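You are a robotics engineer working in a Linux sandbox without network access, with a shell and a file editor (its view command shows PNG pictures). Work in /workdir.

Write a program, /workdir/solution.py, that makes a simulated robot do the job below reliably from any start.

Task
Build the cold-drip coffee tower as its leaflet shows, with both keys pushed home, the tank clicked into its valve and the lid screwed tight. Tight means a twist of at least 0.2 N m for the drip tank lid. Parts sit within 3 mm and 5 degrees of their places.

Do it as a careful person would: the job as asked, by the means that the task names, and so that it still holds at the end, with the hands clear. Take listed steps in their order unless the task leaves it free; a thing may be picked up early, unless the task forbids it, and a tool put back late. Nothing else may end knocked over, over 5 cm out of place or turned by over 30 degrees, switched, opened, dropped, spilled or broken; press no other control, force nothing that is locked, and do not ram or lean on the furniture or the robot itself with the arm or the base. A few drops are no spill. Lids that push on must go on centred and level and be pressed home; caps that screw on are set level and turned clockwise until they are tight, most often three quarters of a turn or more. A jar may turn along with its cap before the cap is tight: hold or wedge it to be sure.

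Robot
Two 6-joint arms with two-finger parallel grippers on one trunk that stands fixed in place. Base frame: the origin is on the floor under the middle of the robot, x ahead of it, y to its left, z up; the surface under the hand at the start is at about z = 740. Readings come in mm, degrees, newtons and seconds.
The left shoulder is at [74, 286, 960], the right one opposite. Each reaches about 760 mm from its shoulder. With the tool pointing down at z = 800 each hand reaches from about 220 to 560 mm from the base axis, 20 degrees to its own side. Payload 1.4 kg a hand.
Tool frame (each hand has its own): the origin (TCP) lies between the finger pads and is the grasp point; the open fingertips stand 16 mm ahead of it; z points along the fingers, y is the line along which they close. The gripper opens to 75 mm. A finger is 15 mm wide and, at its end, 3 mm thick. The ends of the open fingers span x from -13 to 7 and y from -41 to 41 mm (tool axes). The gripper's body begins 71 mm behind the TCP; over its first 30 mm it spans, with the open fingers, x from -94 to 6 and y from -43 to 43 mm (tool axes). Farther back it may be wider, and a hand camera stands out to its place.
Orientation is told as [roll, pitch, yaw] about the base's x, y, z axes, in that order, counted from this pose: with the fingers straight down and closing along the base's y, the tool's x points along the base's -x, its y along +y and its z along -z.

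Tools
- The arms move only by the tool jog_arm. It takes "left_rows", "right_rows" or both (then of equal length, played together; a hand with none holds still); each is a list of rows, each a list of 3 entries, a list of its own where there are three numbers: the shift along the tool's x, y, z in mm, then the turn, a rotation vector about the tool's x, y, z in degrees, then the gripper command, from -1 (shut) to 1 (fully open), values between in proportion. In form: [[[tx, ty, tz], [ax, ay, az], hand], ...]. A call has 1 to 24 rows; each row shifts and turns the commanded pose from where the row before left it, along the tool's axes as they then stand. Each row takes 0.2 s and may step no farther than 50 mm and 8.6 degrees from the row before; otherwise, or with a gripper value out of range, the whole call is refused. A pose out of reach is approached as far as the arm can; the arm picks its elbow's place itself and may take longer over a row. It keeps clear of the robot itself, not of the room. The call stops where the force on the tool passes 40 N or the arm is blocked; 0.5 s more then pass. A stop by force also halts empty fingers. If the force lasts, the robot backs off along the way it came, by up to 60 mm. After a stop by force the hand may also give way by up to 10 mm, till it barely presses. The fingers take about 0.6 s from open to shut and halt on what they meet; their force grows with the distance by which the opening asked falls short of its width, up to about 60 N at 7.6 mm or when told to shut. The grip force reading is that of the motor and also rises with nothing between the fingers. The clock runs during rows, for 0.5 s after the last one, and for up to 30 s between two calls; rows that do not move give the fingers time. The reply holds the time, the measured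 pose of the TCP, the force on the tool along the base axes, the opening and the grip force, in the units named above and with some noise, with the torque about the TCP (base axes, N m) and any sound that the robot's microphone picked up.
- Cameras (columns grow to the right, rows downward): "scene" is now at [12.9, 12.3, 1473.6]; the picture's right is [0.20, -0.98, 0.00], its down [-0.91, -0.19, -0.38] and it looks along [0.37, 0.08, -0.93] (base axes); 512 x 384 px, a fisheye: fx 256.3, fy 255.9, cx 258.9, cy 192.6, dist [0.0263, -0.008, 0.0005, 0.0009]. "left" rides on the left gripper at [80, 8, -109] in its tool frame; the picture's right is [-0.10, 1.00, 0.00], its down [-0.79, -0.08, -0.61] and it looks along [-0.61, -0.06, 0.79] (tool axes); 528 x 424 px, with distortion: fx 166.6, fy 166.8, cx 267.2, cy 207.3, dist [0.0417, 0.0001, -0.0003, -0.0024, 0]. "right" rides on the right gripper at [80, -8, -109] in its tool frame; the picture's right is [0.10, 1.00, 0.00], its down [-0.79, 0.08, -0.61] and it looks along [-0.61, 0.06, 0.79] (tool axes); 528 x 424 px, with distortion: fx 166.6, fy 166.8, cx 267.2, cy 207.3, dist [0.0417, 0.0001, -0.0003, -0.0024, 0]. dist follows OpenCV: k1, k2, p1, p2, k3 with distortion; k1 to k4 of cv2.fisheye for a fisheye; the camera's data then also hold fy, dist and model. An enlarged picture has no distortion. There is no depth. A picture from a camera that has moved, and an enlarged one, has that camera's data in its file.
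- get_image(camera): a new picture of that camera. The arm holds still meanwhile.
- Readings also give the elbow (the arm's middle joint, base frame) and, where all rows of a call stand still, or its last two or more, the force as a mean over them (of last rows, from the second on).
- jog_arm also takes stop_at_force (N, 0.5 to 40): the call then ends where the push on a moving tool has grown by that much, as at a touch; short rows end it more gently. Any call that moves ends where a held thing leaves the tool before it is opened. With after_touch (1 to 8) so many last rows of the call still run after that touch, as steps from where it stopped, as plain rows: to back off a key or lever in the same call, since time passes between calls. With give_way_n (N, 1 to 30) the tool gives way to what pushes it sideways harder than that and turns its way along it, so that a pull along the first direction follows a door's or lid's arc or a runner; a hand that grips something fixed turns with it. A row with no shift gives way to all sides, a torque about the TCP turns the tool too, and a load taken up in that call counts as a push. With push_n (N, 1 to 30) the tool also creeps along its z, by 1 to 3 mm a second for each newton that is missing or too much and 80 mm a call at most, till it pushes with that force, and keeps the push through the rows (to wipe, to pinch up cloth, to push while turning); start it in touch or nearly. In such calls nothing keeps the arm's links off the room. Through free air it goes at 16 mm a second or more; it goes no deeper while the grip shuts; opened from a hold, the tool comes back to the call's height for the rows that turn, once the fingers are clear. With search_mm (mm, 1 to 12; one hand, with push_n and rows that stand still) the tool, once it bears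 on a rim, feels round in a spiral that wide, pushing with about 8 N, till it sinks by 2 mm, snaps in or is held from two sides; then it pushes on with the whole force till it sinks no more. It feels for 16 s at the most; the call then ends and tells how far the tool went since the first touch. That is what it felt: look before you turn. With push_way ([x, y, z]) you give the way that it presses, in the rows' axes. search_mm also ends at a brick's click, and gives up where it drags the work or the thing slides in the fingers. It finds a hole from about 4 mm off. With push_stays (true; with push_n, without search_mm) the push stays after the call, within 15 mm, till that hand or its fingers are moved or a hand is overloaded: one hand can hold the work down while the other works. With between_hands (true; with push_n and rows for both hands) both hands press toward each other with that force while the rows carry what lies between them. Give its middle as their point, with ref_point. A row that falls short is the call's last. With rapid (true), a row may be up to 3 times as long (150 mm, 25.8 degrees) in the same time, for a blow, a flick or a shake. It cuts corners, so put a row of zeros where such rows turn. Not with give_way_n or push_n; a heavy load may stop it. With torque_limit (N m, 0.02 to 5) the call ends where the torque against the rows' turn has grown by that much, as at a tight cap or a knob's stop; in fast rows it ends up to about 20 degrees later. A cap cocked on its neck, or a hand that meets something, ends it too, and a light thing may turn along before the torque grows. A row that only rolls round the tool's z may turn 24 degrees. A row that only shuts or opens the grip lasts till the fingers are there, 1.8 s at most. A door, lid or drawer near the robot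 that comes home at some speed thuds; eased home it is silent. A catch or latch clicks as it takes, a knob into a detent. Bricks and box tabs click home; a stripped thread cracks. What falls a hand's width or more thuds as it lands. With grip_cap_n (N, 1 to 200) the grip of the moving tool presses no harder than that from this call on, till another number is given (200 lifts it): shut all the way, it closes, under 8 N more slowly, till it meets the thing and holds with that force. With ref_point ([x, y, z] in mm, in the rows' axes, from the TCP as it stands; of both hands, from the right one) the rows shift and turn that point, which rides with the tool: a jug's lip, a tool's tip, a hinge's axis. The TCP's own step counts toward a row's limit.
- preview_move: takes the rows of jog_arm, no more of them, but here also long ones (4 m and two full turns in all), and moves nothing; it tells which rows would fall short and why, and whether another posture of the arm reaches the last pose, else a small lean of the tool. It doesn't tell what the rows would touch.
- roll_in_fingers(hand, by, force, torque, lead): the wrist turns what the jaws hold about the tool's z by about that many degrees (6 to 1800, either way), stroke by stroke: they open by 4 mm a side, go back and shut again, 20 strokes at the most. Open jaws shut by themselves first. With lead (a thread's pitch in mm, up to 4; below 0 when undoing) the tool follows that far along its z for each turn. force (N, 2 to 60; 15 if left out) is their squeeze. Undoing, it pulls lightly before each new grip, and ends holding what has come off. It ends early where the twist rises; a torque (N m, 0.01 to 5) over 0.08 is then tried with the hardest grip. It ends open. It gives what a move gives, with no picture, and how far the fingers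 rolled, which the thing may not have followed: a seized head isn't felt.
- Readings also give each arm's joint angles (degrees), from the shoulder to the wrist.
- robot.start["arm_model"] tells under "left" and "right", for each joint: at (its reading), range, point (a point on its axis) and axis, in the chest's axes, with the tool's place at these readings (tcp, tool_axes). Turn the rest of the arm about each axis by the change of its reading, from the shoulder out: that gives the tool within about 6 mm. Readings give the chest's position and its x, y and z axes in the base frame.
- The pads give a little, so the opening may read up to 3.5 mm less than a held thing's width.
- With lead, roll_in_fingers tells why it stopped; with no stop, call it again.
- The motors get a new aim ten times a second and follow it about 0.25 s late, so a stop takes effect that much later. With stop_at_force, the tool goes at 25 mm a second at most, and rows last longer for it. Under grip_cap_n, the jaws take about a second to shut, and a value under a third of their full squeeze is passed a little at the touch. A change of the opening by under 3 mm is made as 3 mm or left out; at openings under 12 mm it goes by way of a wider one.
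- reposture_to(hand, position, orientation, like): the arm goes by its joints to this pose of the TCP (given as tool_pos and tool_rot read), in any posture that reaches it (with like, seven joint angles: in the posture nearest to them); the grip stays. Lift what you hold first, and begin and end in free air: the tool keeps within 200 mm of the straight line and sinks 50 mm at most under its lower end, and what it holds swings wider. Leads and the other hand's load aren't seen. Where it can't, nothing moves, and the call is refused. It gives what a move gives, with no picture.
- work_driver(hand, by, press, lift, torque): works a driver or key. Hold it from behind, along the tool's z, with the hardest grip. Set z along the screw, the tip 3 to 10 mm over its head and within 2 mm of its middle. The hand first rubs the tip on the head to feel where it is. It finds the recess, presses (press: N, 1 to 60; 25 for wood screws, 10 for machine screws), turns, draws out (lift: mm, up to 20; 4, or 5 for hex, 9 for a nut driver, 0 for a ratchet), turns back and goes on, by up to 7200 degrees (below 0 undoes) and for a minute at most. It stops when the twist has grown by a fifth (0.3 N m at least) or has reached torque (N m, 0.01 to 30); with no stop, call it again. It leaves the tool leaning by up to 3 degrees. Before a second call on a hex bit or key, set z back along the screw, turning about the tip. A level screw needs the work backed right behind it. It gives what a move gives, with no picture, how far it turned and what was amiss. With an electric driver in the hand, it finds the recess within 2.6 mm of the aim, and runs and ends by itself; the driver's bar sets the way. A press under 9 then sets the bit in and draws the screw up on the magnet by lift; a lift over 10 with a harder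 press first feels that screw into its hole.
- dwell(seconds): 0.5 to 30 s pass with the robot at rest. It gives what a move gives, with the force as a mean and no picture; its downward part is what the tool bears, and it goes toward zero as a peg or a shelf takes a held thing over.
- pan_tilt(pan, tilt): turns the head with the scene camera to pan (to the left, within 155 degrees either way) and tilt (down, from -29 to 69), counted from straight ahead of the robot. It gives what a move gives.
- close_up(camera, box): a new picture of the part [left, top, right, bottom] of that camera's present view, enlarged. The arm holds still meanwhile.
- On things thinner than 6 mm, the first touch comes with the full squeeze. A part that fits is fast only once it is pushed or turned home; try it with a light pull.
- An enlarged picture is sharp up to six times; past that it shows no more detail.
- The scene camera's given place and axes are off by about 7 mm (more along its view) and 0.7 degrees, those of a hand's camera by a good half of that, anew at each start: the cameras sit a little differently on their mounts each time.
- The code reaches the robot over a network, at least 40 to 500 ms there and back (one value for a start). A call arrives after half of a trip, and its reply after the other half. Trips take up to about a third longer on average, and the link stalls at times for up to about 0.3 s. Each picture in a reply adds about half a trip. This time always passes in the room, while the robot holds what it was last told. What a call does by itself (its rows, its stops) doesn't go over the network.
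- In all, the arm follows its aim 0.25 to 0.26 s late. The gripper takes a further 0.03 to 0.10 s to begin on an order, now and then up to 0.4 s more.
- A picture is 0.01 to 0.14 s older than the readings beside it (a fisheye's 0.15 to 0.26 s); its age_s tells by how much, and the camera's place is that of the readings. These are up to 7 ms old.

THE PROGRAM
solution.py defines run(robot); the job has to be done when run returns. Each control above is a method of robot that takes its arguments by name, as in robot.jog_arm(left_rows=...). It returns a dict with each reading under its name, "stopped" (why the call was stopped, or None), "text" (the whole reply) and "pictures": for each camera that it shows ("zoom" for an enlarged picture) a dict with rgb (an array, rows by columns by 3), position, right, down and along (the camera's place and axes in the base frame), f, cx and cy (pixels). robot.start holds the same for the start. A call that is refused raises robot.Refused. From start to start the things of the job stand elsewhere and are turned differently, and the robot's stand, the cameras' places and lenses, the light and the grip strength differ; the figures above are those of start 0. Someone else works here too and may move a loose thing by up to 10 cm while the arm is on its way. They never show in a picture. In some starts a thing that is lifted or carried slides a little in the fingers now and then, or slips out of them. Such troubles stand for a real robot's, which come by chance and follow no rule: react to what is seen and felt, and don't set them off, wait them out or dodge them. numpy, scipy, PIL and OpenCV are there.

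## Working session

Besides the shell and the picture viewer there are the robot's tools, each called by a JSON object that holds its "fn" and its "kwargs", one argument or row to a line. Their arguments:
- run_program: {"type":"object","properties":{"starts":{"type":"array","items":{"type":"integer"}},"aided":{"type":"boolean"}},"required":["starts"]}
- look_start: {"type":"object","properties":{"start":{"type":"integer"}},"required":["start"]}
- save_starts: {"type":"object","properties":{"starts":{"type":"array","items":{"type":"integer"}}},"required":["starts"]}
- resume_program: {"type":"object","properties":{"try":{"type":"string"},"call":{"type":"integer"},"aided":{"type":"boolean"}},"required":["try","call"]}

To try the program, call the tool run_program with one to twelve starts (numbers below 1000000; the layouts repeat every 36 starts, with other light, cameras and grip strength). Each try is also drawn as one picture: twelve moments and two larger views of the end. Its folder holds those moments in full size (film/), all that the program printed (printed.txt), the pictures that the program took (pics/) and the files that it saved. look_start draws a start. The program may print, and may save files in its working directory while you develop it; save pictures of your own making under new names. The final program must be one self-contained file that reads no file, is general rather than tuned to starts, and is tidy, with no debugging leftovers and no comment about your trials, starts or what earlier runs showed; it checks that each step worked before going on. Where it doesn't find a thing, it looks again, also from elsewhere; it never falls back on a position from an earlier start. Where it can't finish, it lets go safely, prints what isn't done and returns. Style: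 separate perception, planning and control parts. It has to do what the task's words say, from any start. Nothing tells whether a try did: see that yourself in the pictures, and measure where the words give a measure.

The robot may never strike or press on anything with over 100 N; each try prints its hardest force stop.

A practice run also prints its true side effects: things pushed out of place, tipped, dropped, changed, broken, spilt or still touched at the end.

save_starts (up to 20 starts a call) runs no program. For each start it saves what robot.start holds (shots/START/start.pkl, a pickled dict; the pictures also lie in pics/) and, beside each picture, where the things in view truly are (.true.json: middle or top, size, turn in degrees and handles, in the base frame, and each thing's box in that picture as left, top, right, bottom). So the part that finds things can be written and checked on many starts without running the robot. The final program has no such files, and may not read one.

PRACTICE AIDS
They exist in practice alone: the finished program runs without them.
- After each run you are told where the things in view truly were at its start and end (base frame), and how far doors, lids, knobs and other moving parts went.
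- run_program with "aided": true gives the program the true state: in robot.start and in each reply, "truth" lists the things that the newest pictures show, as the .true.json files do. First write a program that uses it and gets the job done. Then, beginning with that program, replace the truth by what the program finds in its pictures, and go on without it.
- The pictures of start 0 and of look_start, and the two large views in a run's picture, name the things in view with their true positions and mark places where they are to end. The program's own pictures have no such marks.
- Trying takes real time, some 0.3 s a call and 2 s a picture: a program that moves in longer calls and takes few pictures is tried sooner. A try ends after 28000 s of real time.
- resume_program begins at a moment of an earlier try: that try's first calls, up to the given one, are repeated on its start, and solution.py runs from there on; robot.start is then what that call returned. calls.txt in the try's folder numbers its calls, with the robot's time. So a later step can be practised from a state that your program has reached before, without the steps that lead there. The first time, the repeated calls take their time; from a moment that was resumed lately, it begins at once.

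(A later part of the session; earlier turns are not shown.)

```bash
cd /workdir; cat src/55_grasps.py
```

```text
# =============================================================================
# Planning: grasps
# =============================================================================

class Grasp:
    """A pose of the tool in a part's axes, the width that it closes on, and how poor a hold it gives."""

    def __init__(self, pose, width, cost=0.0):
        self.pose, self.width, self.cost, self.spare = pose, width, cost, OPEN
        self.hand = np.vstack([at(shape.corners) for at, shape in hand_pieces(1, Pose(), width)])

    def opening(self, spare):
        return min(OPEN, self.width + min(spare, self.spare))


def pinch(centre, closing, approach, width, bite, cost):
    """The grasp that has the point centre between the fingers, so far ahead of the TCP."""
    R = np.c_[np.cross(closing, approach), closing, approach]
    return Grasp(Pose(np.asarray(centre, float) - R[:, 2] * bite, R), width, cost + 0.12 * max(bite, 0))


def tip_pinch(floor, closing, down, lean, width, cost, spare=OPEN):
    """A grasp that leans about its closing axis, with the fingertips just short of the point floor."""
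    grasp = pinch(floor, closing, rot(closing * lean) @ down, width, 0, cost + min(1.0, (lean / 40) ** 2))
    tips = grasp.pose(FINGERS[0].corners[FINGERS[0].corners[:, 2] > 0] * (1, 0, 1))
    deepest = tips[np.argsort(-tips @ down)[:4]].mean(0)
    grasp.spare = spare
    grasp.pose.p += floor - deepest - down * ((tips @ down).max() - deepest @ down + 0.3)
    return grasp


def round_grasps(width, heights, best_tilt=20, cost=0.0):
    tilts = [-45, -30, -15, 0, 15, 30, 45, 54, 62, 70, 80, 90, 105, 120, 135, 150, 180, -150, -135, -105, -90, -75]
    return [pinch(Z * height, Y, ry(-tilt) @ -Z, width, bite, cost + 0.3 * rank + min(2.0, (wrap(tilt - best_tilt) / 70) ** 2))
            for rank, height in enumerate(heights) for tilt in tilts for bite in (0, 5, 9)]


def upright_grasps():
    grasps = []
    for sign, lean, height in itertools.product((1, -1), (0, 15, -15, 30, -30), (70, 100, 138, 155, 175, 200, 225)):
        cost = abs(height - 120) / 60
        grasps.append(tip_pinch(np.array([0, 6, height]), sign * X, Y, lean, 56 if height < 121 else 36, cost + 2))
        if height > 121:
            grasps.append(tip_pinch(np.array([0, 13, height]), sign * X, Y, lean, 36, cost))
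    for sign, lean, height in itertools.product((1, -1), (0, 30, 45, 60), (70, 100, 150, 190)):
        grasps.append(pinch((0, 0, height), sign * Y, ry(lean) @ X, 12, 0, abs(height - 100) / 60))
    return grasps


def shelf_grasps(width):
    grasps = [tip_pinch(X * place, Y, -Z, lean, width, 1 + abs(place) / 35)
              for place in (0, 25, -25, 50, -50, 72, -72) for lean in (0, 15, -15, 30, -30, 42, -42)]
    grasps += [tip_pinch(Z - X * place, Y, -Z, -lean, width, place / 35) for place in (22, 35, 50, 65) for lean in (60, 75, 88)]
    for sign, slant in itertools.product((1, -1), (0, 20, -20, 40, -40)):
        grasps += [pinch((place, 13 - width / 2, 5), sign * Z, rz(slant) @ Y, 10, 0, abs(slant) / 60 + abs(place) / 50)
                   for place in (0, 20, -20)]
        grasps.append(pinch((84, 0, 5), sign * Z, rz(slant) @ -X, 10, 0, 2.5))
    return grasps


def slot_grasps():
    """Grasps of a shelf with one finger in a slot and the other on the end beyond it."""
    return [tip_pinch(np.array([77.2, 0, 1.5]), sign * X, -Z, -lean, 25.5, 5, spare=8)
            for sign in (1, -1) for lean in (15, 30, 42, 52)]


def key_grasps():
    grasps = []
    for sign, lean in itertools.product((1, -1), (-30, -15, 0, 15, 30, 42, 52, 65, 80)):
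        ahead = 4 * sind(lean)
        grasps.append(tip_pinch(np.array([14, -sign * ahead, 9.2]), sign * X, -Z, -lean, 14, 1.5))
        grasps.append(tip_pinch(np.array([14 + sign * ahead, 0, 3]), sign * Y, -Z, -lean, 16, 0))
    for sign, side, lean in itertools.product((1, -1), (1, -1), (0, 30)):
        grasps.append(tip_pinch(np.array([14, 8 * side, 11]), sign * Z, side * Y, -lean, 22, 2))
    return grasps


def usable(kind, grasps):
    """Those grasps in which only the pads meet the part."""
    def clear(grasp):
        pieces = hand_pieces(1, grasp.pose, grasp.width + 6)
        return all(gap_between(*piece, Pose(), SHAPES[kind], 7) > needed for piece, needed in zip(pieces, (6, 0.4, 0.4)))

    return [grasp for grasp in grasps if clear(grasp)] + (slot_grasps() if kind == 'narrow shelf' else [])


GRASPS = {kind: usable(kind, grasps) for kind, grasps in {
    'carafe': round_grasps(58, [38, 45]) + round_grasps(42, [67], cost=1.5),
    'funnel': round_grasps(48, [13.5]), 'chamber': round_grasps(52, [62, 72]),
    'filter': round_grasps(7.8, [68], 45), 'spreader': round_grasps(56, [12.5]), 'valve': round_grasps(32, [37]),
    'tank': round_grasps(58, [37, 44], 90), 'lid': round_grasps(58, [7.5, 9.5], 0), 'upright': upright_grasps(),
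    'wide shelf': shelf_grasps(58), 'narrow shelf': shelf_grasps(44), 'key': key_grasps()}.items()}
FROM_THE_SIDE = [grasp for grasp in GRASPS['tank'] if abs(grasp.pose.R[2, 2]) < 0.3]
FROM_THE_TOP = [grasp for grasp in GRASPS['lid'] if grasp.pose.R[2, 2] < -0.999]

# The open fingers astride a key's head and its upright, just over the shank, in the axes of the key when it is home.
ASTRIDE = [tip_pinch(np.array([10, -sign * 3 * sind(lean), 11]), sign * X, -Z, -lean, 46, 0, spare=8)
           for sign in (1, -1) for lean in (-15, 0, 15, 30, 42, 52, 60)]


# =============================================================================
# Planning: getting a part into a hand that can use it
# =============================================================================

class Hold:
    """An arm holding a part at some pose; away is the direction in which the open hand comes and goes."""

    def __init__(self, arm, grasp, pose, cost):
        self.arm, self.grasp, self.pose, self.cost = arm, grasp, pose, cost
        self.tool = pose @ grasp.pose
        self.away, self.opening, self.seat = -self.tool.R[:, 2], grasp.opening(20), None


def tight_cost(gap):
    return max(0.0, 9 - gap) / 3


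class Site:
    """A place where a part is taken or set down, and the best hold there for each arm and grasp.

    carry lists the shifts from that place through which the part must be free to go.
    """

    STANDOFF, LEAST_GAP = 55.0, 1.5

    def __init__(self, scene, part, pose, carry=(), spares=(20, 12, 7), seat=None):
        self.part, self.carry, self.spares, self.seat = part, carry, spares, seat
        self.poses = [pose @ turn for turn in symmetries(part.name)]
        moving = scene.carried(part) + [body for arm in scene.arms for body in arm.bodies()]
        self.spaces = {arm: Space(scene, arm, moving, enough=10.0) for arm in scene.arms}
        self.reached, self.checked = {}, {}

    def reachable(self, arm, grasp):
        """The holds that the arm's joints allow, cheapest first."""
        if (arm, grasp) not in self.reached:
            holds = []
            for pose in self.poses:
                tool = pose @ grasp.pose
                if tool.R[2, 2] < 0.35 and tool.p[2] + (grasp.hand @ tool.R[2]).min() > TABLE - 1:
                    q = arm.solve(tool)
                    if joint_room(q) > 3:
                        holds.append(Hold(arm, grasp, pose, posture_cost(q)))
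            self.reached[arm, grasp] = sorted(holds, key=lambda h: h.cost)
        return self.reached[arm, grasp]

    def bound(self, arm, grasp):
        return min((hold.cost for hold in self.reachable(arm, grasp)), default=math.inf)

    def hold(self, arm, grasp):
        """The cheapest hold that is free of everything, or None."""
        if (arm, grasp) not in self.checked:
            best = None
            for hold in self.reachable(arm, grasp):
                if best is not None and best.cost <= hold.cost + 0.2:
                    break
                hold = Hold(arm, grasp, hold.pose, hold.cost)
                if self.check(hold) and (best is None or hold.cost < best.cost):
                    best = hold
            self.checked[arm, grasp] = best
        return self.checked[arm, grasp]

    def check(self, hold):
        """Whether there is room for a hold; settles its opening, its way in and its cost."""
        space, hold.seat = self.spaces[hold.arm], self.seat
        gap = space.gap_along([hold.tool.shifted(shift) for shift in [0 * Z, *self.carry]], hold.grasp.width)
        if gap < self.LEAST_GAP:
            return False
        options = []
        for rank, spare in enumerate(self.spares):
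            opening = hold.grasp.opening(spare)
            for away in (-hold.tool.R[:, 2], unit(Z - hold.tool.R[:, 2]), Z):
                if abs(away @ hold.tool.R[:, 1]) < 0.05 and away @ hold.tool.R[:, 2] < -0.3:
                    way = [hold.tool.shifted(away * self.STANDOFF * share) for share in (0, 1, 0.3, 0.6)]
                    room = min(gap, space.gap_along(way, opening))
                    if room >= self.LEAST_GAP:
                        options.append((tight_cost(room) + 0.7 * rank, opening, away))
                        break
            if options and options[-1][0] < 0.7 * (rank + 1) + tight_cost(gap):
                break
        if options:
            cost, hold.opening, hold.away = min(options, key=lambda o: o[0])
            hold.cost += cost
        return bool(options)


def table_site(scene, part, pose):
    return Site(scene, part, pose, [Z * 15, Z * 35])


def seat_site(scene, part, seat):
    place, back = scene.base.world() @ seat.pose, -scene.base.world().R @ seat.way
    carry = np.linspace(seat.depth + 20 - seat.short, 0, 2 + int(seat.depth / 40), endpoint=False)
    return Site(scene, part, place.shifted(back * seat.short), [back * d for d in carry], (12, 7, 4), seat)


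class Purpose:
    """What a part is fetched for: the sites where it may go, and the arms and grasps that will do."""

    def __init__(self, sites, arms, grasps):
        self.sites, self.arms, self.grasps = sites, arms, grasps

    def accepts(self, grasp):
        """Whether a grasp comes at the part's axis about as one of those does that will do."""
        return any(abs(angle_between(g.pose.R[:, 2], Z) - angle_between(grasp.pose.R[:, 2], Z)) < 12 for g in self.grasps)

    def bound(self, arm, grasp):
        return min((site.bound(arm, grasp) for site in self.sites), default=0.0) + grasp.cost

    def hold(self, arm, grasp):
        """The best hold at any of the sites, or None."""
        holds = [site.hold(arm, grasp) for site in self.sites] if self.sites else [Hold(arm, grasp, Pose(), 0.0)]
        return min((h for h in holds if h is not None and arm in self.arms), key=lambda h: h.cost, default=None)

    def ways(self, site=None, enough=1):
        """The cheapest (cost, arm, grasp) that will do, and that can take the part from a site if one is given."""
        bounds = [(self.bound(arm, grasp), arm, grasp) for arm in self.arms for grasp in self.grasps]
        bounds = [(cost + (site.bound(arm, grasp) if site else 0), arm, grasp)
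                  for cost, arm, grasp in bounds if cost < math.inf]
        found = []
        for bound, arm, grasp in sorted(bounds, key=lambda b: b[0]):
            if bound == math.inf or len(found) >= enough and bound > found[enough - 1][0] - 0.2:
                break
            first = site.hold(arm, grasp) if site else Hold(arm, grasp, Pose(), 0.0)
            last = first and self.hold(arm, grasp)
            if last:
                found = sorted(found + [(first.cost + last.cost + grasp.cost, arm, grasp)], key=lambda f: f[0])
        return found[:enough]


class Meeting:
    """Finds where one arm can hold a part out for the other hand to work on."""

    def __init__(self, scene, part, holder):
        self.scene, self.part, self.holder, self.guest = scene, part, holder, scene.other(holder)
        self.moving = scene.carried(part) + [body for arm in scene.arms for body in arm.bodies()]
        random = np.random.default_rng(1)
        self.offers = []
        for roll, pitch, yaw, *place in random.uniform((-180, -110, -110, 300, -200, 820),
                                                       (180, 5, 50, 520, 200, 1020), (2500, 6)):
            tool = Pose(place, tool_axes(0, pitch, yaw * holder.side) @ rz(roll))
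            q = holder.solve(tool)
            if joint_room(q) > 8 and q[1] > -15:
                self.offers.append((posture_cost(q) + (tool.p[2] - 820) / 120, q, tool))

    def hands_gap(self, grasp, spare, poses, opening):
        """The gap between the holder's hand, opened by spare, and the guest's at these poses (in the part's axes)."""
        gap = 10.0
        for pose, own in itertools.product(poses, hand_pieces(self.holder.side, grasp.pose, grasp.opening(spare))):
            for piece in hand_pieces(self.guest.side, pose, opening) if gap > 0 else ():
                gap = gap_between(*own, *piece, gap)
        return gap

    def arrange(self, grasp, poses, opening, preference=lambda pose: 0.0):
        """The best (cost, holder's angles) at which the guest can go through these poses, or None."""
        options, in_tool = [], grasp.pose.inv()
        for cost, q, tool in self.offers:
            pose = tool @ in_tool
            cost += preference(pose)
            for step in poses:
                angles = self.guest.solve(pose @ step) if cost < math.inf else None
                cost = cost + posture_cost(angles) / len(poses) if joint_room(angles) > 5 else math.inf
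            if cost < math.inf:
                options.append((cost, q, pose))
        alone = Space(self.scene, self.holder, self.moving, enough=21.0)
        load = [(in_tool @ self.part.world().inv() @ p.world(), p.shape) for p in self.scene.carried(self.part)]
        for cost, q, pose in sorted(options, key=lambda o: o[0])[:60]:
            leaving = [backed(pose @ grasp.pose, Site.STANDOFF)]
            if alone.gap(q, grasp.width, load) > 20 and alone.gap_along(leaving, grasp.opening(12)) > 12:
                beside = Space(self.scene, self.guest, self.moving, arm_pieces(self.holder, q, 0)[3:], 16.0)
                if beside.gap_along([pose @ step for step in poses], opening) > 15:
                    return cost, q
        return None


class Planner:
    """Plans how a part gets into a hand that can use it: straight off the table, by a handover or by a stopover.

    Holders, below, are lists of (cost, arm, grasp).
    """

    def __init__(self, scene, part, purpose):
        self.scene, self.part, self.purpose = scene, part, purpose
        self.changes = (self.handover, self.stopover)[::1 if COLOURS[part.name] == 'wood' else -1]

    def pick(self):
        """The best hold with which to take the part off the table."""
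        if not self.purpose.ways():
            raise Trouble('no hand can bring the %s to its place' % self.part.name)
        site = table_site(self.scene, self.part, self.part.world())
        for _, arm, grasp in self.purpose.ways(site):
            return site.hold(arm, grasp)
        return self.any_pick(site)

    def any_pick(self, site=None):
        """A hold with which to take the part off the table on its way to a better one."""
        site = site or table_site(self.scene, self.part, self.part.world())
        holders = Purpose([], [a for a in self.scene.arms if a.held is None], GRASPS[self.part.name]).ways(site, 30)
        if not holders:
            raise Trouble('the %s is out of reach' % self.part.name)
        for change in self.changes:
            found = change(holders)
            if found:
                return site.hold(*found[0][1:])
        return site.hold(*holders[0][1:])

    def handover(self, holders):
        """The holder, its angles for the handover and the taker's grasp, or None."""
        options = []
        for taker in self.purpose.arms:
            givers = [holder for holder in holders if holder[1] is not taker]
            if taker.held is not None or not givers:
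                continue
            meeting = Meeting(self.scene, self.part, givers[0][1])
            for cost, _, wanted in Purpose(self.purpose.sites, [taker], self.purpose.grasps).ways(enough=12):
                for turn in symmetries(self.part.name)[::3 if self.part.shape.round else 1]:
                    take = Grasp(turn @ wanted.pose, wanted.width, wanted.cost)
                    options += [(cost + giver[0], meeting, giver, take) for giver in givers]
        best, tried = None, 0
        for cost, meeting, giver, take in sorted(options, key=lambda o: o[0])[:1500]:
            if tried > 40 or best and (tried > 12 or cost + 3 > best[0]):
                break
            grasp, opening = giver[2], take.opening(20)
            poses = [backed(take.pose, distance) for distance in (0, Site.STANDOFF, 25)]
            leaving = [grasp.pose @ backed(grasp.pose, d).inv() @ take.pose for d in (25, Site.STANDOFF)]
            gap = meeting.hands_gap(grasp, 12, poses + leaving, opening)
            if gap > 5:
                tried += 1
                found = meeting.arrange(grasp, poses[:2], opening)
                if found and (best is None or cost + tight_cost(gap) + found[0] < best[0]):
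                    best = (cost + tight_cost(gap) + found[0], giver, found[1], take)
        return best and best[1:]

    def stopover(self, holders, onward=True):
        """The holder and its hold for setting the part down where it can be taken for its purpose, or None."""
        ways = self.purpose.ways(enough=16) if onward else []
        best, tried = None, 0
        for cost, pose in self.bare_places()[:150]:
            if tried > (6 if best else 25):
                break
            site = table_site(self.scene, self.part, pose)
            hopes = [[h for h in group if site.reachable(*h[1:])] for group in (ways, holders)]
            if hopes[1] and (hopes[0] or not onward):
                tried += 1
                take = next((h for h in hopes[0] if site.hold(*h[1:])), None)
                put = next((h for h in hopes[1] if site.hold(*h[1:])), None) if take or not onward else None
                if put:
                    cost += sum(h[0] + site.hold(*h[1:]).cost for h in (take, put) if h)
                    if best is None or cost < best[0]:
                        best = (cost, put, site.hold(*put[1:]))
        return best and best[1:]

    def bare_places(self):
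        """(cost, pose) for the part on bare table before the robot, the roomier first."""
        part = self.part
        others = [(p.world(), p.shape) for p in self.scene.parts if p not in self.scene.carried(part)]
        rest, places = RESTS[part.name][0], []
        turns = [0] if part.shape.round and rest is STANDING else range(0, 360 if part.name in ('key', 'tank') else 180, 45)
        for x, y, yaw in itertools.product(range(230, 560, 30), range(-270, 271, 30), turns):
            pose = resting(part.shape, rz(yaw) @ rest, x, y)
            points = pose(part.shape.cloud[::4])
            room = self.scene.clutter.free_table(points)
            for at, shape in others:
                if room > 15 and norm(at(shape.middle) - points.mean(0)) < shape.radius + part.shape.radius + 60:
                    room = min(room, shape.distance(at.local(points)).min())
            if room > 15:
                places.append((max(0.0, 60 - room) / 15 + math.hypot(x - 330, y) / 150, pose))
        return sorted(places, key=lambda p: p[0])


def shut_in(scene, steps):
    """The loose parts that no hand could take once the tower stands as high as it will when their turn comes."""
    loose, found = {part: part.pose for part in scene.loose()}, []
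    waiting = list(loose)
    for seats in steps:
        parts = [part for part in waiting if part.name == seats[0].kind]
        for part in parts + [part for part in waiting if part.name == 'lid' and seats[0].kind == 'tank']:
            if not Purpose([], scene.arms, GRASPS[part.name]).ways(table_site(scene, part, part.pose)):
                found.append(part)
        for part, seat in zip(parts, [seat for seat in seats if seat.part is None]):
            part.pose = scene.base.world() @ seat.pose
    for part, pose in loose.items():
        part.pose = pose
    return found


def screwing_place(scene, tank, grasp, sweep):
    """The angles of the arm that holds the tank, and the pose of the other hand on the lid, in the tank's axes,
    from which that hand can turn by the sweep either way."""
    meeting, options = Meeting(scene, tank, scene.holder(tank)), []
    for heading in range(0, 360, 45):
        middle = lid_seat().pose @ Pose(R=rz(heading)) @ grasp.pose
        poses = [middle @ Pose(R=rz(angle)) for angle in np.linspace(-sweep, sweep, 5)] + [backed(middle, Site.STANDOFF)]
        own = Grasp(tank.pose.inv(), 58)
        gap = meeting.hands_gap(own, 0, poses, grasp.opening(10))
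        found = gap > 2 and meeting.arrange(own, poses, OPEN, lambda pose: 4 * (1 - pose.R[2, 2]) if pose.R[2, 2] > 0.5 else math.inf)
        if found:
            options.append((found[0] + tight_cost(gap), found[1], middle))
    if not options:
        raise Trouble('the hands cannot meet to screw the lid on')
    return min(options, key=lambda o: o[0])[1:]
```

```bash
cd /workdir; cat src/60_driver.py src/70_hands.py
```

```text
# =============================================================================
# Control: moving the arms
# =============================================================================

NONE = np.zeros(3)


class Driver:
    """Moves the arms, and keeps the scene's arms up to date with the readings.

    An arm's aim is the joint angles that its motors are told. The joints are springs, so the aim must lie beyond
    the wanted angles by the strain of whatever the hand carries or presses with.
    """

    FRICTION, GAIN, SLACK, ROWS = 0.17, 0.7, 0.1, 1

    def __init__(self, robot, scene):
        self.robot, self.scene, self.clicks = robot, scene, 0
        self.note(robot.start)
        self.aim = {arm: arm.q for arm in scene.arms}
        self.asked = {arm: OPEN for arm in scene.arms}

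    def note(self, reply):
        self.reply = reply
        self.clicks += 'click' in reply['text']
        for arm in self.scene.arms:
            arm.note(Pose(reply[arm.name + '_tool_pos'], tool_axes(*reply[arm.name + '_tool_rot'])),
                     reply[arm.name + '_opening'])

    def play(self, aims, **options):
        """Runs each arm through its list of aims, one a row; says whether they got to the end."""
        arms = list(aims)

        def steps(before, after):
            return [arm.forward(a).step_to(arm.forward(b)) for arm, a, b in zip(arms, before, after)]

        way = [np.array([self.aim[arm] for arm in arms])]
        for aim in np.stack([aims[arm] for arm in arms], axis=1):
            last = way[-1]
            count = math.ceil(max(max(norm(s[:3]) / 46, norm(s[3:]) / 8.1, 1) for s in steps(last, aim)))
            way += [last + (aim - last) * (k + 1) / count for k in range(count)]
        for part in np.array_split(np.arange(1, len(way)), math.ceil((len(way) - 1) / 24)):
            rows = {arm.name + '_rows': [[s[:3].tolist(), s[3:].tolist(), 2 * self.asked[arm] / OPEN - 1] for s in own]
                    for arm, own in zip(arms, zip(*[steps(way[k - 1], way[k]) for k in part]))}
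            self.note(self.robot.jog_arm(**rows, **options))
            stopped = self.reply['stopped'] or 'out of reach' in self.reply['text']
            self.aim.update(zip(arms, [arm.q for arm in arms] if stopped else way[part[-1]]))
            if stopped:
                return False
        return True

    def burden(self, arm, q):
        """The strain that it takes to carry what the hand holds."""
        return sum((arm.strain(q, Z * WEIGHTS[part.name], arm.tool.pose.local(part.world()(part.shape.middle)))
                    for part in self.scene.carried(arm.grip)), np.zeros(6))

    @staticmethod
    def angles(arm, pose):
        q = arm.solve(pose)
        if joint_room(q) < 0:
            raise Trouble('a pose is out of reach')
        return q

    def aim_for(self, arm, pose, force=NONE, point=NONE, torque=NONE):
        """The aim that keeps the tool at a pose while it presses with a force at a point of it."""
        q = self.angles(arm, pose)
        return q + self.burden(arm, q) + arm.strain(q, force, point, torque)

    def travel(self, arm, goal, opening=None):
        """Goes round everything to these joint angles."""
        arm.untrim()
        widest = arm.opening if opening is None else max(opening, arm.opening)
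        if opening is not None:
            self.asked[arm] = opening
        router = Router(self.scene, arm, widest)
        steps = router.steps(router.route(arm.q, goal))
        if not self.play({arm: [q + self.burden(arm, q) for q in steps + [goal] * 2]}):
            raise Trouble('the %s arm was stopped on its way' % arm.name)

    def travel_to(self, arm, pose, opening=None):
        arm.untrim()
        self.travel(arm, self.angles(arm, pose), opening)

    def park(self, arm):
        """Takes an arm out of the way and out of the head camera's view."""
        q = arm.inverse(Pose((170, 560 * arm.side, 980), tool_axes(0, 0, 60 * arm.side)))
        if np.abs(q - arm.q).max() > 4:
            self.travel(arm, q, None if arm.held else OPEN)

    def line(self, arm, start, goal, pace):
        """The angles along a straight way between two poses, by so many mm a row."""
        step = start.step_to(goal)
        count = math.ceil(max(norm(step[:3]) / pace, 3 * norm(step[3:]) / pace, 1))
        return [self.angles(arm, start.toward(goal, (k + 1) / count)) for k in range(count)]

    def glide(self, arm, *poses, pace=8.0):
        """Goes straight from pose to pose."""
        way = [arm.q]
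        for start, goal in zip((arm.tool.pose,) + poses, poses):
            way += self.line(arm, start, goal, pace)
        aims = [q + self.burden(arm, q) + self.FRICTION * np.clip((q - last) / 0.1, -1, 1) for last, q in zip(way, way[1:])]
        return self.play({arm: aims + aims[-1:] * 2})

    def lean(self, aims, rows=3, **options):
        """Changes the aims of these arms smoothly."""
        return self.play({arm: np.linspace(self.aim[arm], aim, rows + 1)[1:] for arm, aim in aims.items()}, **options)

    def relax(self, *arms, carrying=True):
        """Stops pressing, and stops carrying too if something else has taken the weight."""
        self.lean({arm: arm.q + carrying * self.burden(arm, arm.q) for arm in arms}, 2)

    def settle(self, arm, pose, point=NONE, within=0.5, loose=None, rounds=7):
        """Works against the joints' friction till a point of the tool is where it is in a pose; tells what is left.

        Along the direction loose, three times as much is let pass. The wrist sticks and jumps, so it is left alone
        if it can be.
        """
        goal, pulling = self.angles(arm, pose), arm.lag * (1, 1, 1, 0, 0, 0)
        for turn in range(rounds + 1):
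            miss = pose(point) - arm.tool.pose(point)
            left = norm(miss if loose is None else miss - loose * (loose @ miss) * 2 / 3)
            wrist = np.where(np.abs(goal - arm.q) > 0.7, 0.6 * (goal - arm.q), 0.0) * (0, 0, 0, turn < 2, turn < 2, turn < 2)
            if turn == rounds or left < within and not wrist.any():
                return left
            slopes = np.array([arm.place(arm.q + d)(point) - arm.place(arm.q)(point) for d in 0.1 * np.eye(6)]).T / 0.1
            change = np.r_[np.linalg.lstsq(slopes[:, :3], self.GAIN * miss - slopes @ wrist, rcond=0.05)[0], 0, 0, 0]
            reversal = np.where(np.abs(change) > 0.04, np.sign(change) - pulling, 0.0)
            pulling += reversal
            self.play({arm: [self.aim[arm] + np.clip(change + wrist, -1.5, 1.5) + self.SLACK * reversal] * self.ROWS})

    def open(self, arm, opening):
        self.asked[arm] = opening
        self.play({arm: [self.aim[arm]] * 2})

    def shut(self, arm, force):
        self.asked[arm] = 0.0
        self.play({arm: [self.aim[arm]] * 5}, grip_cap_n=force)

    def roll(self, arm, angle, **options):
        """Lets the wrist turn what the fingers hold, stroke by stroke; they end open."""
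        self.note(self.robot.roll_in_fingers(hand=arm.name, by=angle, **options))
        self.aim[arm], self.asked[arm] = arm.q, min(OPEN, arm.opening)


# =============================================================================
# Control: handling parts
# =============================================================================

SQUEEZE = {'wood': 60, 'glass': 45, 'black': 35, 'steel': 30, 'red': 30, 'pale': 40, 'brass': 30}


class Hands:
    """Takes parts, passes them on and sets them down."""

    def __init__(self, scene, eyes, driver):
        self.scene, self.eyes, self.driver = scene, eyes, driver

    @staticmethod
    def grasp_of(arm):
        """The grasp that a hand truly has."""
        return Grasp(arm.held.pose.inv(), arm.opening + 1.2)

    def fetch(self, part, purpose):
        """Gets a part into a hand that can use it, and gives the hold for its purpose."""
        for _ in range(6):
            planner = Planner(self.scene, part, purpose)
            arm = self.scene.holder(part)
            if arm is None:
                self.pick(part, planner.pick())
                continue
            grasp = self.grasp_of(arm)
            hold = purpose.hold(arm, grasp) if purpose.accepts(grasp) else None
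            if hold:
                return hold
            self.change_hold(part, planner, [(0.0, arm, grasp)])
        raise Trouble('the %s could not be got hold of rightly' % part.name)

    def bring_near(self, part, purpose):
        """Moves a part across the table till a hand can take it straight from there for its purpose."""
        for _ in range(3):
            arm = self.scene.holder(part)
            if arm is None and purpose.ways(table_site(self.scene, part, part.world())):
                return
            self.shift(part, purpose)
        raise Trouble('the %s could not be brought within reach' % part.name)

    def shift(self, part, purpose):
        """Moves a part to a bare place before the robot, and if it can be, to one that suits its purpose."""
        planner = Planner(self.scene, part, purpose)
        if self.scene.holder(part) is None:
            planner.changes = [planner.stopover]
            self.pick(part, planner.any_pick())
        arm = self.scene.holder(part)
        holders = [(0.0, arm, self.grasp_of(arm))]
        found = planner.stopover(holders) or planner.stopover(holders, onward=False)
        if not found:
            raise Trouble('there is no room to set the %s down' % part.name)
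        self.set_down(part, found[1])

    def change_hold(self, part, planner, holders):
        for change in planner.changes:
            found = change(holders)
            if found and change == planner.handover:
                return self.hand_over(part, holders[0][1], *found[1:])
            if found:
                return self.set_down(part, found[1])
        return self.shift(part, planner.purpose)

    def pick(self, part, hold):
        arm, driver = hold.arm, self.driver
        driver.park(self.scene.other(arm))
        part.put(hold.pose)
        driver.travel_to(arm, hold.tool.shifted(hold.away * Site.STANDOFF), hold.opening)
        if not self.eyes.sight(arm, part):
            raise Trouble('the %s is not where it was' % part.name)
        self.close_in(arm, part, hold.grasp, hold.away)
        driver.glide(arm, arm.tool.pose.shifted(Z * 35), pace=7.0)
        self.confirm(arm)

    def close_in(self, arm, part, grasp, away):
        """Brings an open hand that is before a part into a grasp, and shuts it."""
        driver, tool = self.driver, part.world() @ grasp.pose
        driver.glide(arm, tool.shifted(away * 35), tool, pace=8.0)
        driver.settle(arm, tool, Z * 10, within=1.3, rounds=5)
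        driver.shut(arm, SQUEEZE[COLOURS[part.name]])
        if not -4.5 < arm.opening - grasp.width < 2:
            driver.open(arm, grasp.opening(12))
            driver.glide(arm, tool.shifted(away * Site.STANDOFF))
            raise Trouble('the fingers missed the %s' % part.name)
        off = arm.tool.pose.local(tool.p) * (1, 0, 1)
        arm.held, part.parent, part.pose = part, arm.grip, Pose(off) @ grasp.pose.inv()

    def forget_if_empty(self, arm):
        """Notes a part as lost if the fingers that held it have shut."""
        if arm.held and arm.opening < 3:
            part, arm.held = arm.held, None
            part.attach(None)
            self.scene.lost.append(part)
            return part
        return None

    def check_held(self, arm):
        part = self.forget_if_empty(arm)
        if part:
            raise Trouble('the %s slipped out' % part.name)

    def confirm(self, arm):
        """Makes sure that a hand still has its part, and finds how it lies in the fingers."""
        self.check_held(arm)
        if self.eyes.check_grip(arm) < 0.5:
            self.eyes.check_grip(arm, loosely=3.0)

    def let_go(self, arm, opening, away, parent=None):
        part, arm.held = arm.held, None
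        part.attach(parent)
        self.driver.open(arm, opening)
        self.driver.glide(arm, arm.tool.pose.shifted(away * Site.STANDOFF), pace=8.0)

    def set_down(self, part, hold):
        arm, driver = hold.arm, self.driver
        driver.travel_to(arm, hold.tool.shifted(Z * 35))
        self.confirm(arm)
        tool = hold.pose @ part.pose.inv()
        driver.glide(arm, tool.shifted(Z * 4), pace=6.0)
        driver.lean({arm: driver.aim_for(arm, tool.shifted(-Z), -2.5 * Z)}, 5)
        driver.relax(arm, carrying=False)
        self.let_go(arm, hold.opening, hold.away)
        self.eyes.lay_down(part, RESTS[part.name][0], 0.0)

    def hand_over(self, part, giver, angles, take):
        taker, driver = self.scene.other(giver), self.driver
        driver.park(taker)
        driver.travel(giver, angles)
        self.confirm(giver)
        driver.travel_to(taker, backed(part.world() @ take.pose, Site.STANDOFF), take.opening(20))
        self.eyes.gauge(giver, [], part.world()(take.pose.p), 75, taker)
        opening = self.grasp_of(giver).opening(12)
        self.close_in(taker, part, take, -(part.world() @ take.pose).R[:, 2])
        giver.held = None
        driver.open(giver, opening)
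        driver.glide(giver, backed(giver.tool.pose, Site.STANDOFF))
        self.confirm(taker)
        driver.park(giver)

    def squeeze_home(self, seat):
        """Shuts a hand on a key's head and its upright, so that the tower feels nothing of the push."""
        key, driver, base = seat.part, self.driver, self.scene.base
        purpose = Purpose([Site(self.scene, key, base.world() @ seat.pose)], self.scene.arms, ASTRIDE)
        ways = purpose.ways()
        if not ways:
            raise Trouble('no hand reaches the key')
        hold = purpose.hold(*ways[0][1:])
        arm, hosts = hold.arm, [part for part in self.scene.carried(base) if part.name in seat.hosts]
        driver.park(self.scene.other(arm))
        driver.travel_to(arm, hold.tool.shifted(hold.away * 40), hold.opening)
        self.eyes.inspect([arm], key, hosts, hold.pose.p, 60)
        driver.glide(arm, hold.tool, pace=6.0)
        driver.settle(arm, hold.tool, Z * 10, within=0.8)
        driver.shut(arm, 45)
        squeezed = arm.opening
        driver.open(arm, hold.opening)
        driver.glide(arm, hold.tool.shifted(hold.away * Site.STANDOFF))
        log('squeezed', squeezed)
        if not 20 < squeezed < 26.5:
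            raise Trouble('the key is not home')
        key.pose, seat.fast = seat.pose, True
```

```bash
cd /workdir; cat src/75_fitter.py src/80_job.py
```

```text
# =============================================================================
# Control: putting parts into their seats
# =============================================================================

class Fitting:
    """One part on its way into its seat on a root, which is the base or the tank.

    The part's distance from its seat is called its offset.
    """

    FORCE = 2.0
    NOSE = NONE

    def __init__(self, job, hold, root):
        self.scene, self.eyes, self.driver, self.hands = job.scene, job.eyes, job.driver, job.hands
        self.hold, self.arm, self.seat, self.part, self.root = hold, hold.arm, hold.seat, hold.arm.held, root
        self.place = (root.world().inv() @ hold.pose).shifted(self.seat.way * self.seat.short)
        self.hosts = [part for part in self.scene.carried(root) if part.name in self.seat.hosts]
        self.radius = 100 if 'shelf' in self.part.name else 55
        self.helper = None

    def way(self):
        return self.root.world().R @ self.seat.way

    def pose_at(self, offset):
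        return self.root.world() @ self.place.shifted(-self.seat.way * offset)

    def tool_at(self, offset):
        return self.pose_at(offset) @ self.part.pose.inv()

    def miss(self):
        """From the part's nose to where that is in the seat."""
        return self.pose_at(0)(self.NOSE) - self.part.world()(self.NOSE)

    def offset(self):
        return float(self.way() @ self.miss())

    def aside(self):
        return self.miss() - self.way() * self.offset()

    def aims(self, pose, force):
        """The aims that keep the part at a pose while its nose presses with a force."""
        return {self.arm: self.driver.aim_for(self.arm, pose @ self.part.pose.inv(), force, self.part.pose(self.NOSE))}

    def play(self, aims):
        self.driver.play({arm: [aim[arm] for aim in aims] for arm in aims[0]})

    def watch_with(self, arm, extra):
        """Brings an arm's camera to where it sees the seat from another side than the other does, if it can."""
        other = self.scene.other(arm)
        rim = self.pose_at(self.seat.rims[-1] + 3)(self.NOSE)
        points = rim + self.part.shape.half[:2].max() * np.array([X, -X, Y, -Y]) * 0.5
        angles = lookout(self.scene, arm, points, [other.tool.pose(other.lens)], extra)
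        if angles is not None:
            self.driver.travel(arm, angles, OPEN)
        return angles is not None

    def call_helper(self):
        other = self.scene.other(self.arm)
        way = [self.tool_at(self.seat.depth * share) for share in (0, 0.5)]
        way.append(way[0].shifted(self.hold.away * Site.STANDOFF))
        extra = [piece for q in map(self.arm.solve, way) if q is not None for piece in arm_pieces(self.arm, q, OPEN)]
        if other.held is None and self.watch_with(other, extra):
            self.helper = other

    def gauge(self, rim):
        self.hands.check_held(self.arm)
        return self.eyes.gauge(self.arm, self.hosts, self.pose_at(rim + 8)(self.NOSE), self.radius, self.helper)

    def hover(self, rim):
        """Lines the part up just before a rim."""
        self.driver.glide(self.arm, self.tool_at(rim + 5), pace=4.0)
        self.gauge(rim)
        self.driver.settle(self.arm, self.tool_at(rim + 3), self.part.pose(self.NOSE), 0.7, self.way())

    def advance(self, offset, force):
        """Presses on toward an offset for as long as the part moves; says whether it got there."""
        for _ in range(12):
            before = self.offset()
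            self.driver.lean(self.aims(self.pose_at(max(before - 2.5, offset - 1)), self.way() * force))
            self.hands.check_held(self.arm)
            if self.offset() < offset + 1 or self.offset() > before - 0.7:
                break
        return self.offset() < offset + 1

    def stir(self, size, force):
        """Presses, and meanwhile circles the nose and twists the part to and fro."""
        pose, across, aims = self.pose_at(self.offset() - 1), turn_onto(Z, self.way()), []
        for k in range(1, 17):
            swell, out = math.sin(math.pi * k / 16) ** 0.5, across @ rz(45 * k) @ X
            turned = pose.turned(rot(self.way() * swell * sind(100 * k)), pose(self.NOSE))
            aims.append(self.aims(turned.shifted(out * size * swell), (self.way() + 0.4 * out * swell) * force))
        self.play(aims)

    def work_in(self, offset, force):
        """Presses toward an offset, and stirs where the part sticks; says whether it got there."""
        for size in (0.0, 1.5, 3.0):
            if size:
                self.stir(size, force)
            if self.advance(offset, force):
                return True
        return False

    def past(self, rim):
        """The offset at which the part has surely passed a rim."""
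        return rim - min(5.5, 0.6 * rim)

    def enter(self, rim):
        for _ in range(3):
            self.hover(rim)
            if self.work_in(self.past(rim), self.FORCE):
                return
            self.driver.glide(self.arm, self.tool_at(rim + 8), pace=4.0)
            self.gauge(rim)
        raise Trouble('the %s does not go in' % self.part.name)

    def present(self):
        if norm(self.aside()) < 8 and -5 < self.offset() < self.seat.depth + 20:
            self.driver.glide(self.arm, self.tool_at(self.seat.depth + 20), pace=4.0)
        else:
            self.driver.travel_to(self.arm, self.tool_at(self.seat.depth + 20))
        self.hands.confirm(self.arm)
        self.call_helper()
        if self.gauge(self.seat.depth)[1] < 0.35:
            raise Trouble('the place for the %s is not as it was' % self.part.name)

    def go_home(self):
        short = self.seat.short
        if self.offset() > short + 5:
            self.driver.glide(self.arm, self.tool_at(short + (0 if short else 2)), pace=4.0)
        if not short:
            self.advance(-3, 3.0)
        if self.offset() > short + 2.5 and not self.work_in(short + 1.5, 1.5 * self.FORCE):
            raise Trouble('the %s does not go all the way in' % self.part.name)

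    def release(self):
        self.driver.relax(self.arm, carrying=bool(self.seat.short))
        self.hands.let_go(self.arm, self.hold.opening, self.hold.away, self.root)
        self.part.pose, self.seat.part = self.place, self.part

    def inspect(self):
        arms = [self.arm] + ([self.helper] if self.helper else [])
        return self.eyes.inspect(arms, self.part, self.hosts, self.pose_at(8)(self.NOSE), self.radius + 10)

    def sits(self):
        return norm(self.miss()) < 4 and angle_between(self.part.pose.R[:, 2], self.place.R[:, 2]) < 6

    def verify(self):
        """Looks whether the part sits rightly; if it doesn't, it counts as loose again."""
        support = self.inspect()
        if support < 0.45 or not self.sits():
            self.part.pose = self.place
            self.watch_with(self.arm, [])
            support = self.inspect()
        if support < 0.3 or not self.sits():
            self.part.attach(None)
            self.seat.part = None
            self.scene.lost += [self.part] * (support < 0.3)
            raise Trouble('the %s does not sit in its place' % self.part.name)
        self.part.pose = self.place

    def run(self):
        self.present()
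        try:
            for rim in self.seat.rims:
                self.enter(rim)
            self.go_home()
        except Trouble:
            if self.arm.held:
                self.driver.glide(self.arm, self.tool_at(self.seat.depth + 20), pace=4.0)
            raise
        self.release()
        self.verify()


class KeyFitting(Fitting):
    """A key is slid most of the way in, gently, since the tower is light; then it is squeezed home."""

    FORCE = 1.0
    NOSE = np.array([-21.0, 0.0, 4.0])

    def past(self, rim):
        return self.seat.short + 2

    def go_home(self):
        self.driver.glide(self.arm, self.tool_at(self.seat.short), pace=3.0)

    def verify(self):
        self.part.pose = self.place.shifted(-self.seat.way * self.seat.short)
        self.inspect()


class TankFitting(Fitting):
    """The tank is pressed ever harder till it clicks into the valve."""

    def go_home(self):
        clicks = self.driver.clicks
        self.advance(-3, 3.0)
        for force in (7, 11, 15, 19, 24, 29):
            if self.driver.clicks > clicks:
                return
            self.driver.lean(self.aims(self.pose_at(0), self.way() * force), 4)
        if self.driver.clicks == clicks:
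            raise Trouble('the tank does not click into the valve')

    def release(self):
        self.driver.lean(self.aims(self.pose_at(0), self.way()), 5)
        super().release()


class LidFitting(Fitting):
    """The lid is set on the tank, which the other hand holds against it, and screwed tight."""

    SWEEP, TIGHT = 70.0, 0.4

    def __init__(self, job, hold, root):
        super().__init__(job, hold, root)
        self.helper = self.scene.holder(root)
        self.stance = self.helper.q

    def aims(self, pose, force):
        aim = self.stance + self.driver.burden(self.helper, self.stance)
        against = self.helper.strain(self.stance, -force, self.helper.tool.pose.local(pose.p))
        steady = self.helper.place(self.stance) @ self.helper.tool.pose.inv() @ pose
        return {**super().aims(steady, force), self.helper: aim + against}

    def go_home(self):
        self.advance(-3, 3.0)
        start = self.pose_at(self.offset() - 1)
        self.play([self.aims(start @ Pose(R=rz(-angle)), self.way() * 3) for angle in np.linspace(0, 2 * self.SWEEP, 22)])
        self.driver.relax(self.arm, self.helper)
        self.driver.roll(self.arm, 720, force=15, torque=self.TIGHT, lead=2.5)
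        log(self.driver.reply['text'])

    def release(self):
        self.hands.let_go(self.arm, OPEN, -self.way(), self.root)
        self.part.pose, self.seat.part = self.place.shifted(-2.5 * Z), self.part

    def verify(self):
        self.inspect()


# =============================================================================
# The job
# =============================================================================

class Job:
    ATTEMPTS = 4

    def __init__(self, robot):
        self.scene = Scene()
        self.driver = Driver(robot, self.scene)
        self.eyes = Eyes(robot, self.scene)
        self.hands = Hands(self.scene, self.eyes, self.driver)
        self.seats, self.lid_seat, self.tank_arm = tower_seats(), lid_seat(), None
        self.refusal = robot.Refused

    def steps(self):
        """What is to be done, as (name, method, arguments)."""
        steps = [('finding the parts', self.survey, ()), ('calibrating the arms', self.calibrate, ())]
        for seats in self.seats:
            kind = seats[0].kind
            if kind == 'upright':
                steps.append(('fetching what the tower would shut in', self.bring_forward, ()))
            if kind == 'tank':
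                steps.append(('screwing the lid on', self.close_tank, ()))
            for _ in seats:
                steps.append(('seating the ' + kind, self.install, (seats,)))
                if kind == 'key':
                    steps.append(('pushing the key home', self.push_home, (seats,)))
        return steps + [('clearing the hands', self.park, ())]

    def attempt(self, name, step, arguments):
        """Does a step, again if need be; says whether it worked."""
        for turn in range(self.ATTEMPTS):
            try:
                if turn:
                    self.recover()
                step(*arguments)
                return True
            except (Trouble, self.refusal) as trouble:
                print('%s: %s' % (name, trouble))
        return False

    def give_up(self, index):
        for arm in self.scene.arms:
            try:
                if arm.held:
                    self.hands.shift(arm.held, Purpose([], [], []))
                self.driver.park(arm)
            except (Trouble, self.refusal) as trouble:
                print('clearing up: %s' % trouble)
        print('Not done: %s.' % '; '.join(name for name, _, _ in self.steps()[index:]))

    def park(self):
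        for arm in self.scene.arms:
            self.driver.park(arm)

    def recover(self):
        """Takes stock after a mishap."""
        for arm in self.scene.arms:
            self.hands.forget_if_empty(arm)
        self.park()
        if self.scene.parts:
            self.find_again()

    def find_again(self):
        self.eyes.review()
        if self.scene.lost:
            raise Trouble('the %s is not to be seen' % self.scene.lost[0].name)

    def get_ready(self):
        """Makes sure, with the arms out of the way, that everything is where it is believed to be."""
        self.park()
        if not self.eyes.all_in_place():
            self.find_again()

    def survey(self):
        self.park()
        self.eyes.face_table()
        if not self.eyes.discover():
            raise Trouble('not all parts are to be seen')

    def calibrate(self):
        for arm in self.scene.arms:
            for angles in calibration_tour(self.scene, arm, 7) if len(self.eyes.sightings[arm]) < 5 else ():
                self.driver.travel(arm, angles)
                self.eyes.sight_base(arm)
            self.driver.park(arm)
            if len(self.eyes.sightings[arm]) < 5:
                raise Trouble('the %s hand does not see the base' % arm.name)

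    def part(self, kind):
        """The part of a kind that is next to be used."""
        held = [arm.held for arm in self.scene.arms if arm.held and arm.held.name == kind]
        return (held or self.scene.loose(kind))[-1]

    def purpose(self, part, arms=None):
        seats = [seat for seats in self.seats for seat in seats if seat.kind == part.name and seat.part is None]
        grasps = {'tank': FROM_THE_SIDE, 'lid': FROM_THE_TOP}.get(part.name, GRASPS[part.name])
        return Purpose([seat_site(self.scene, part, seat) for seat in seats], arms or self.scene.arms, grasps)

    def bring_forward(self):
        for part in [arm.held for arm in self.scene.arms if arm.held] + shut_in(self.scene, self.seats):
            self.get_ready()
            self.hands.shift(part, self.purpose(part))

    def install(self, seats):
        kind = seats[0].kind
        if self.scene.holder(self.part(kind)) is None:
            self.get_ready()
        part = self.part(kind)
        hold = self.hands.fetch(part, self.purpose(part))
        {'key': KeyFitting, 'tank': TankFitting}.get(kind, Fitting)(self, hold, self.scene.base).run()

    def push_home(self, seats):
        for seat in seats:
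            if seat.part and not seat.fast:
                self.hands.squeeze_home(seat)

    def close_tank(self):
        scene, hands, tank, lid = self.scene, self.hands, self.part('tank'), self.part('lid')
        self.get_ready()
        if scene.holder(tank) is None:
            purpose = self.purpose(tank)
            ways = purpose.ways(table_site(scene, tank, tank.world())) or purpose.ways()
            if not ways:
                raise Trouble('no hand can bring the tank to its place')
            self.tank_arm = ways[0][1]
            hands.bring_near(lid, self.purpose(lid, [scene.other(self.tank_arm)]))
        holder, guest = self.tank_arm, scene.other(self.tank_arm)
        hands.fetch(tank, self.purpose(tank, [holder]))
        hands.fetch(lid, self.purpose(lid, [guest]))
        self.driver.park(guest)
        grasp = hands.grasp_of(guest)
        angles, middle = screwing_place(scene, tank, grasp, LidFitting.SWEEP)
        self.driver.travel(holder, angles)
        hands.confirm(holder)
        hold = Hold(guest, grasp, tank.world() @ middle @ Pose(R=rz(-LidFitting.SWEEP)) @ lid.pose, 0.0)
        hold.seat = self.lid_seat
        LidFitting(self, hold, tank).run()
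        self.driver.park(guest)


def run(robot):
    job = Job(robot)
    for index, step in enumerate(job.steps()):
        if not job.attempt(*step):
            return job.give_up(index)
    print('The tower is built.')
```

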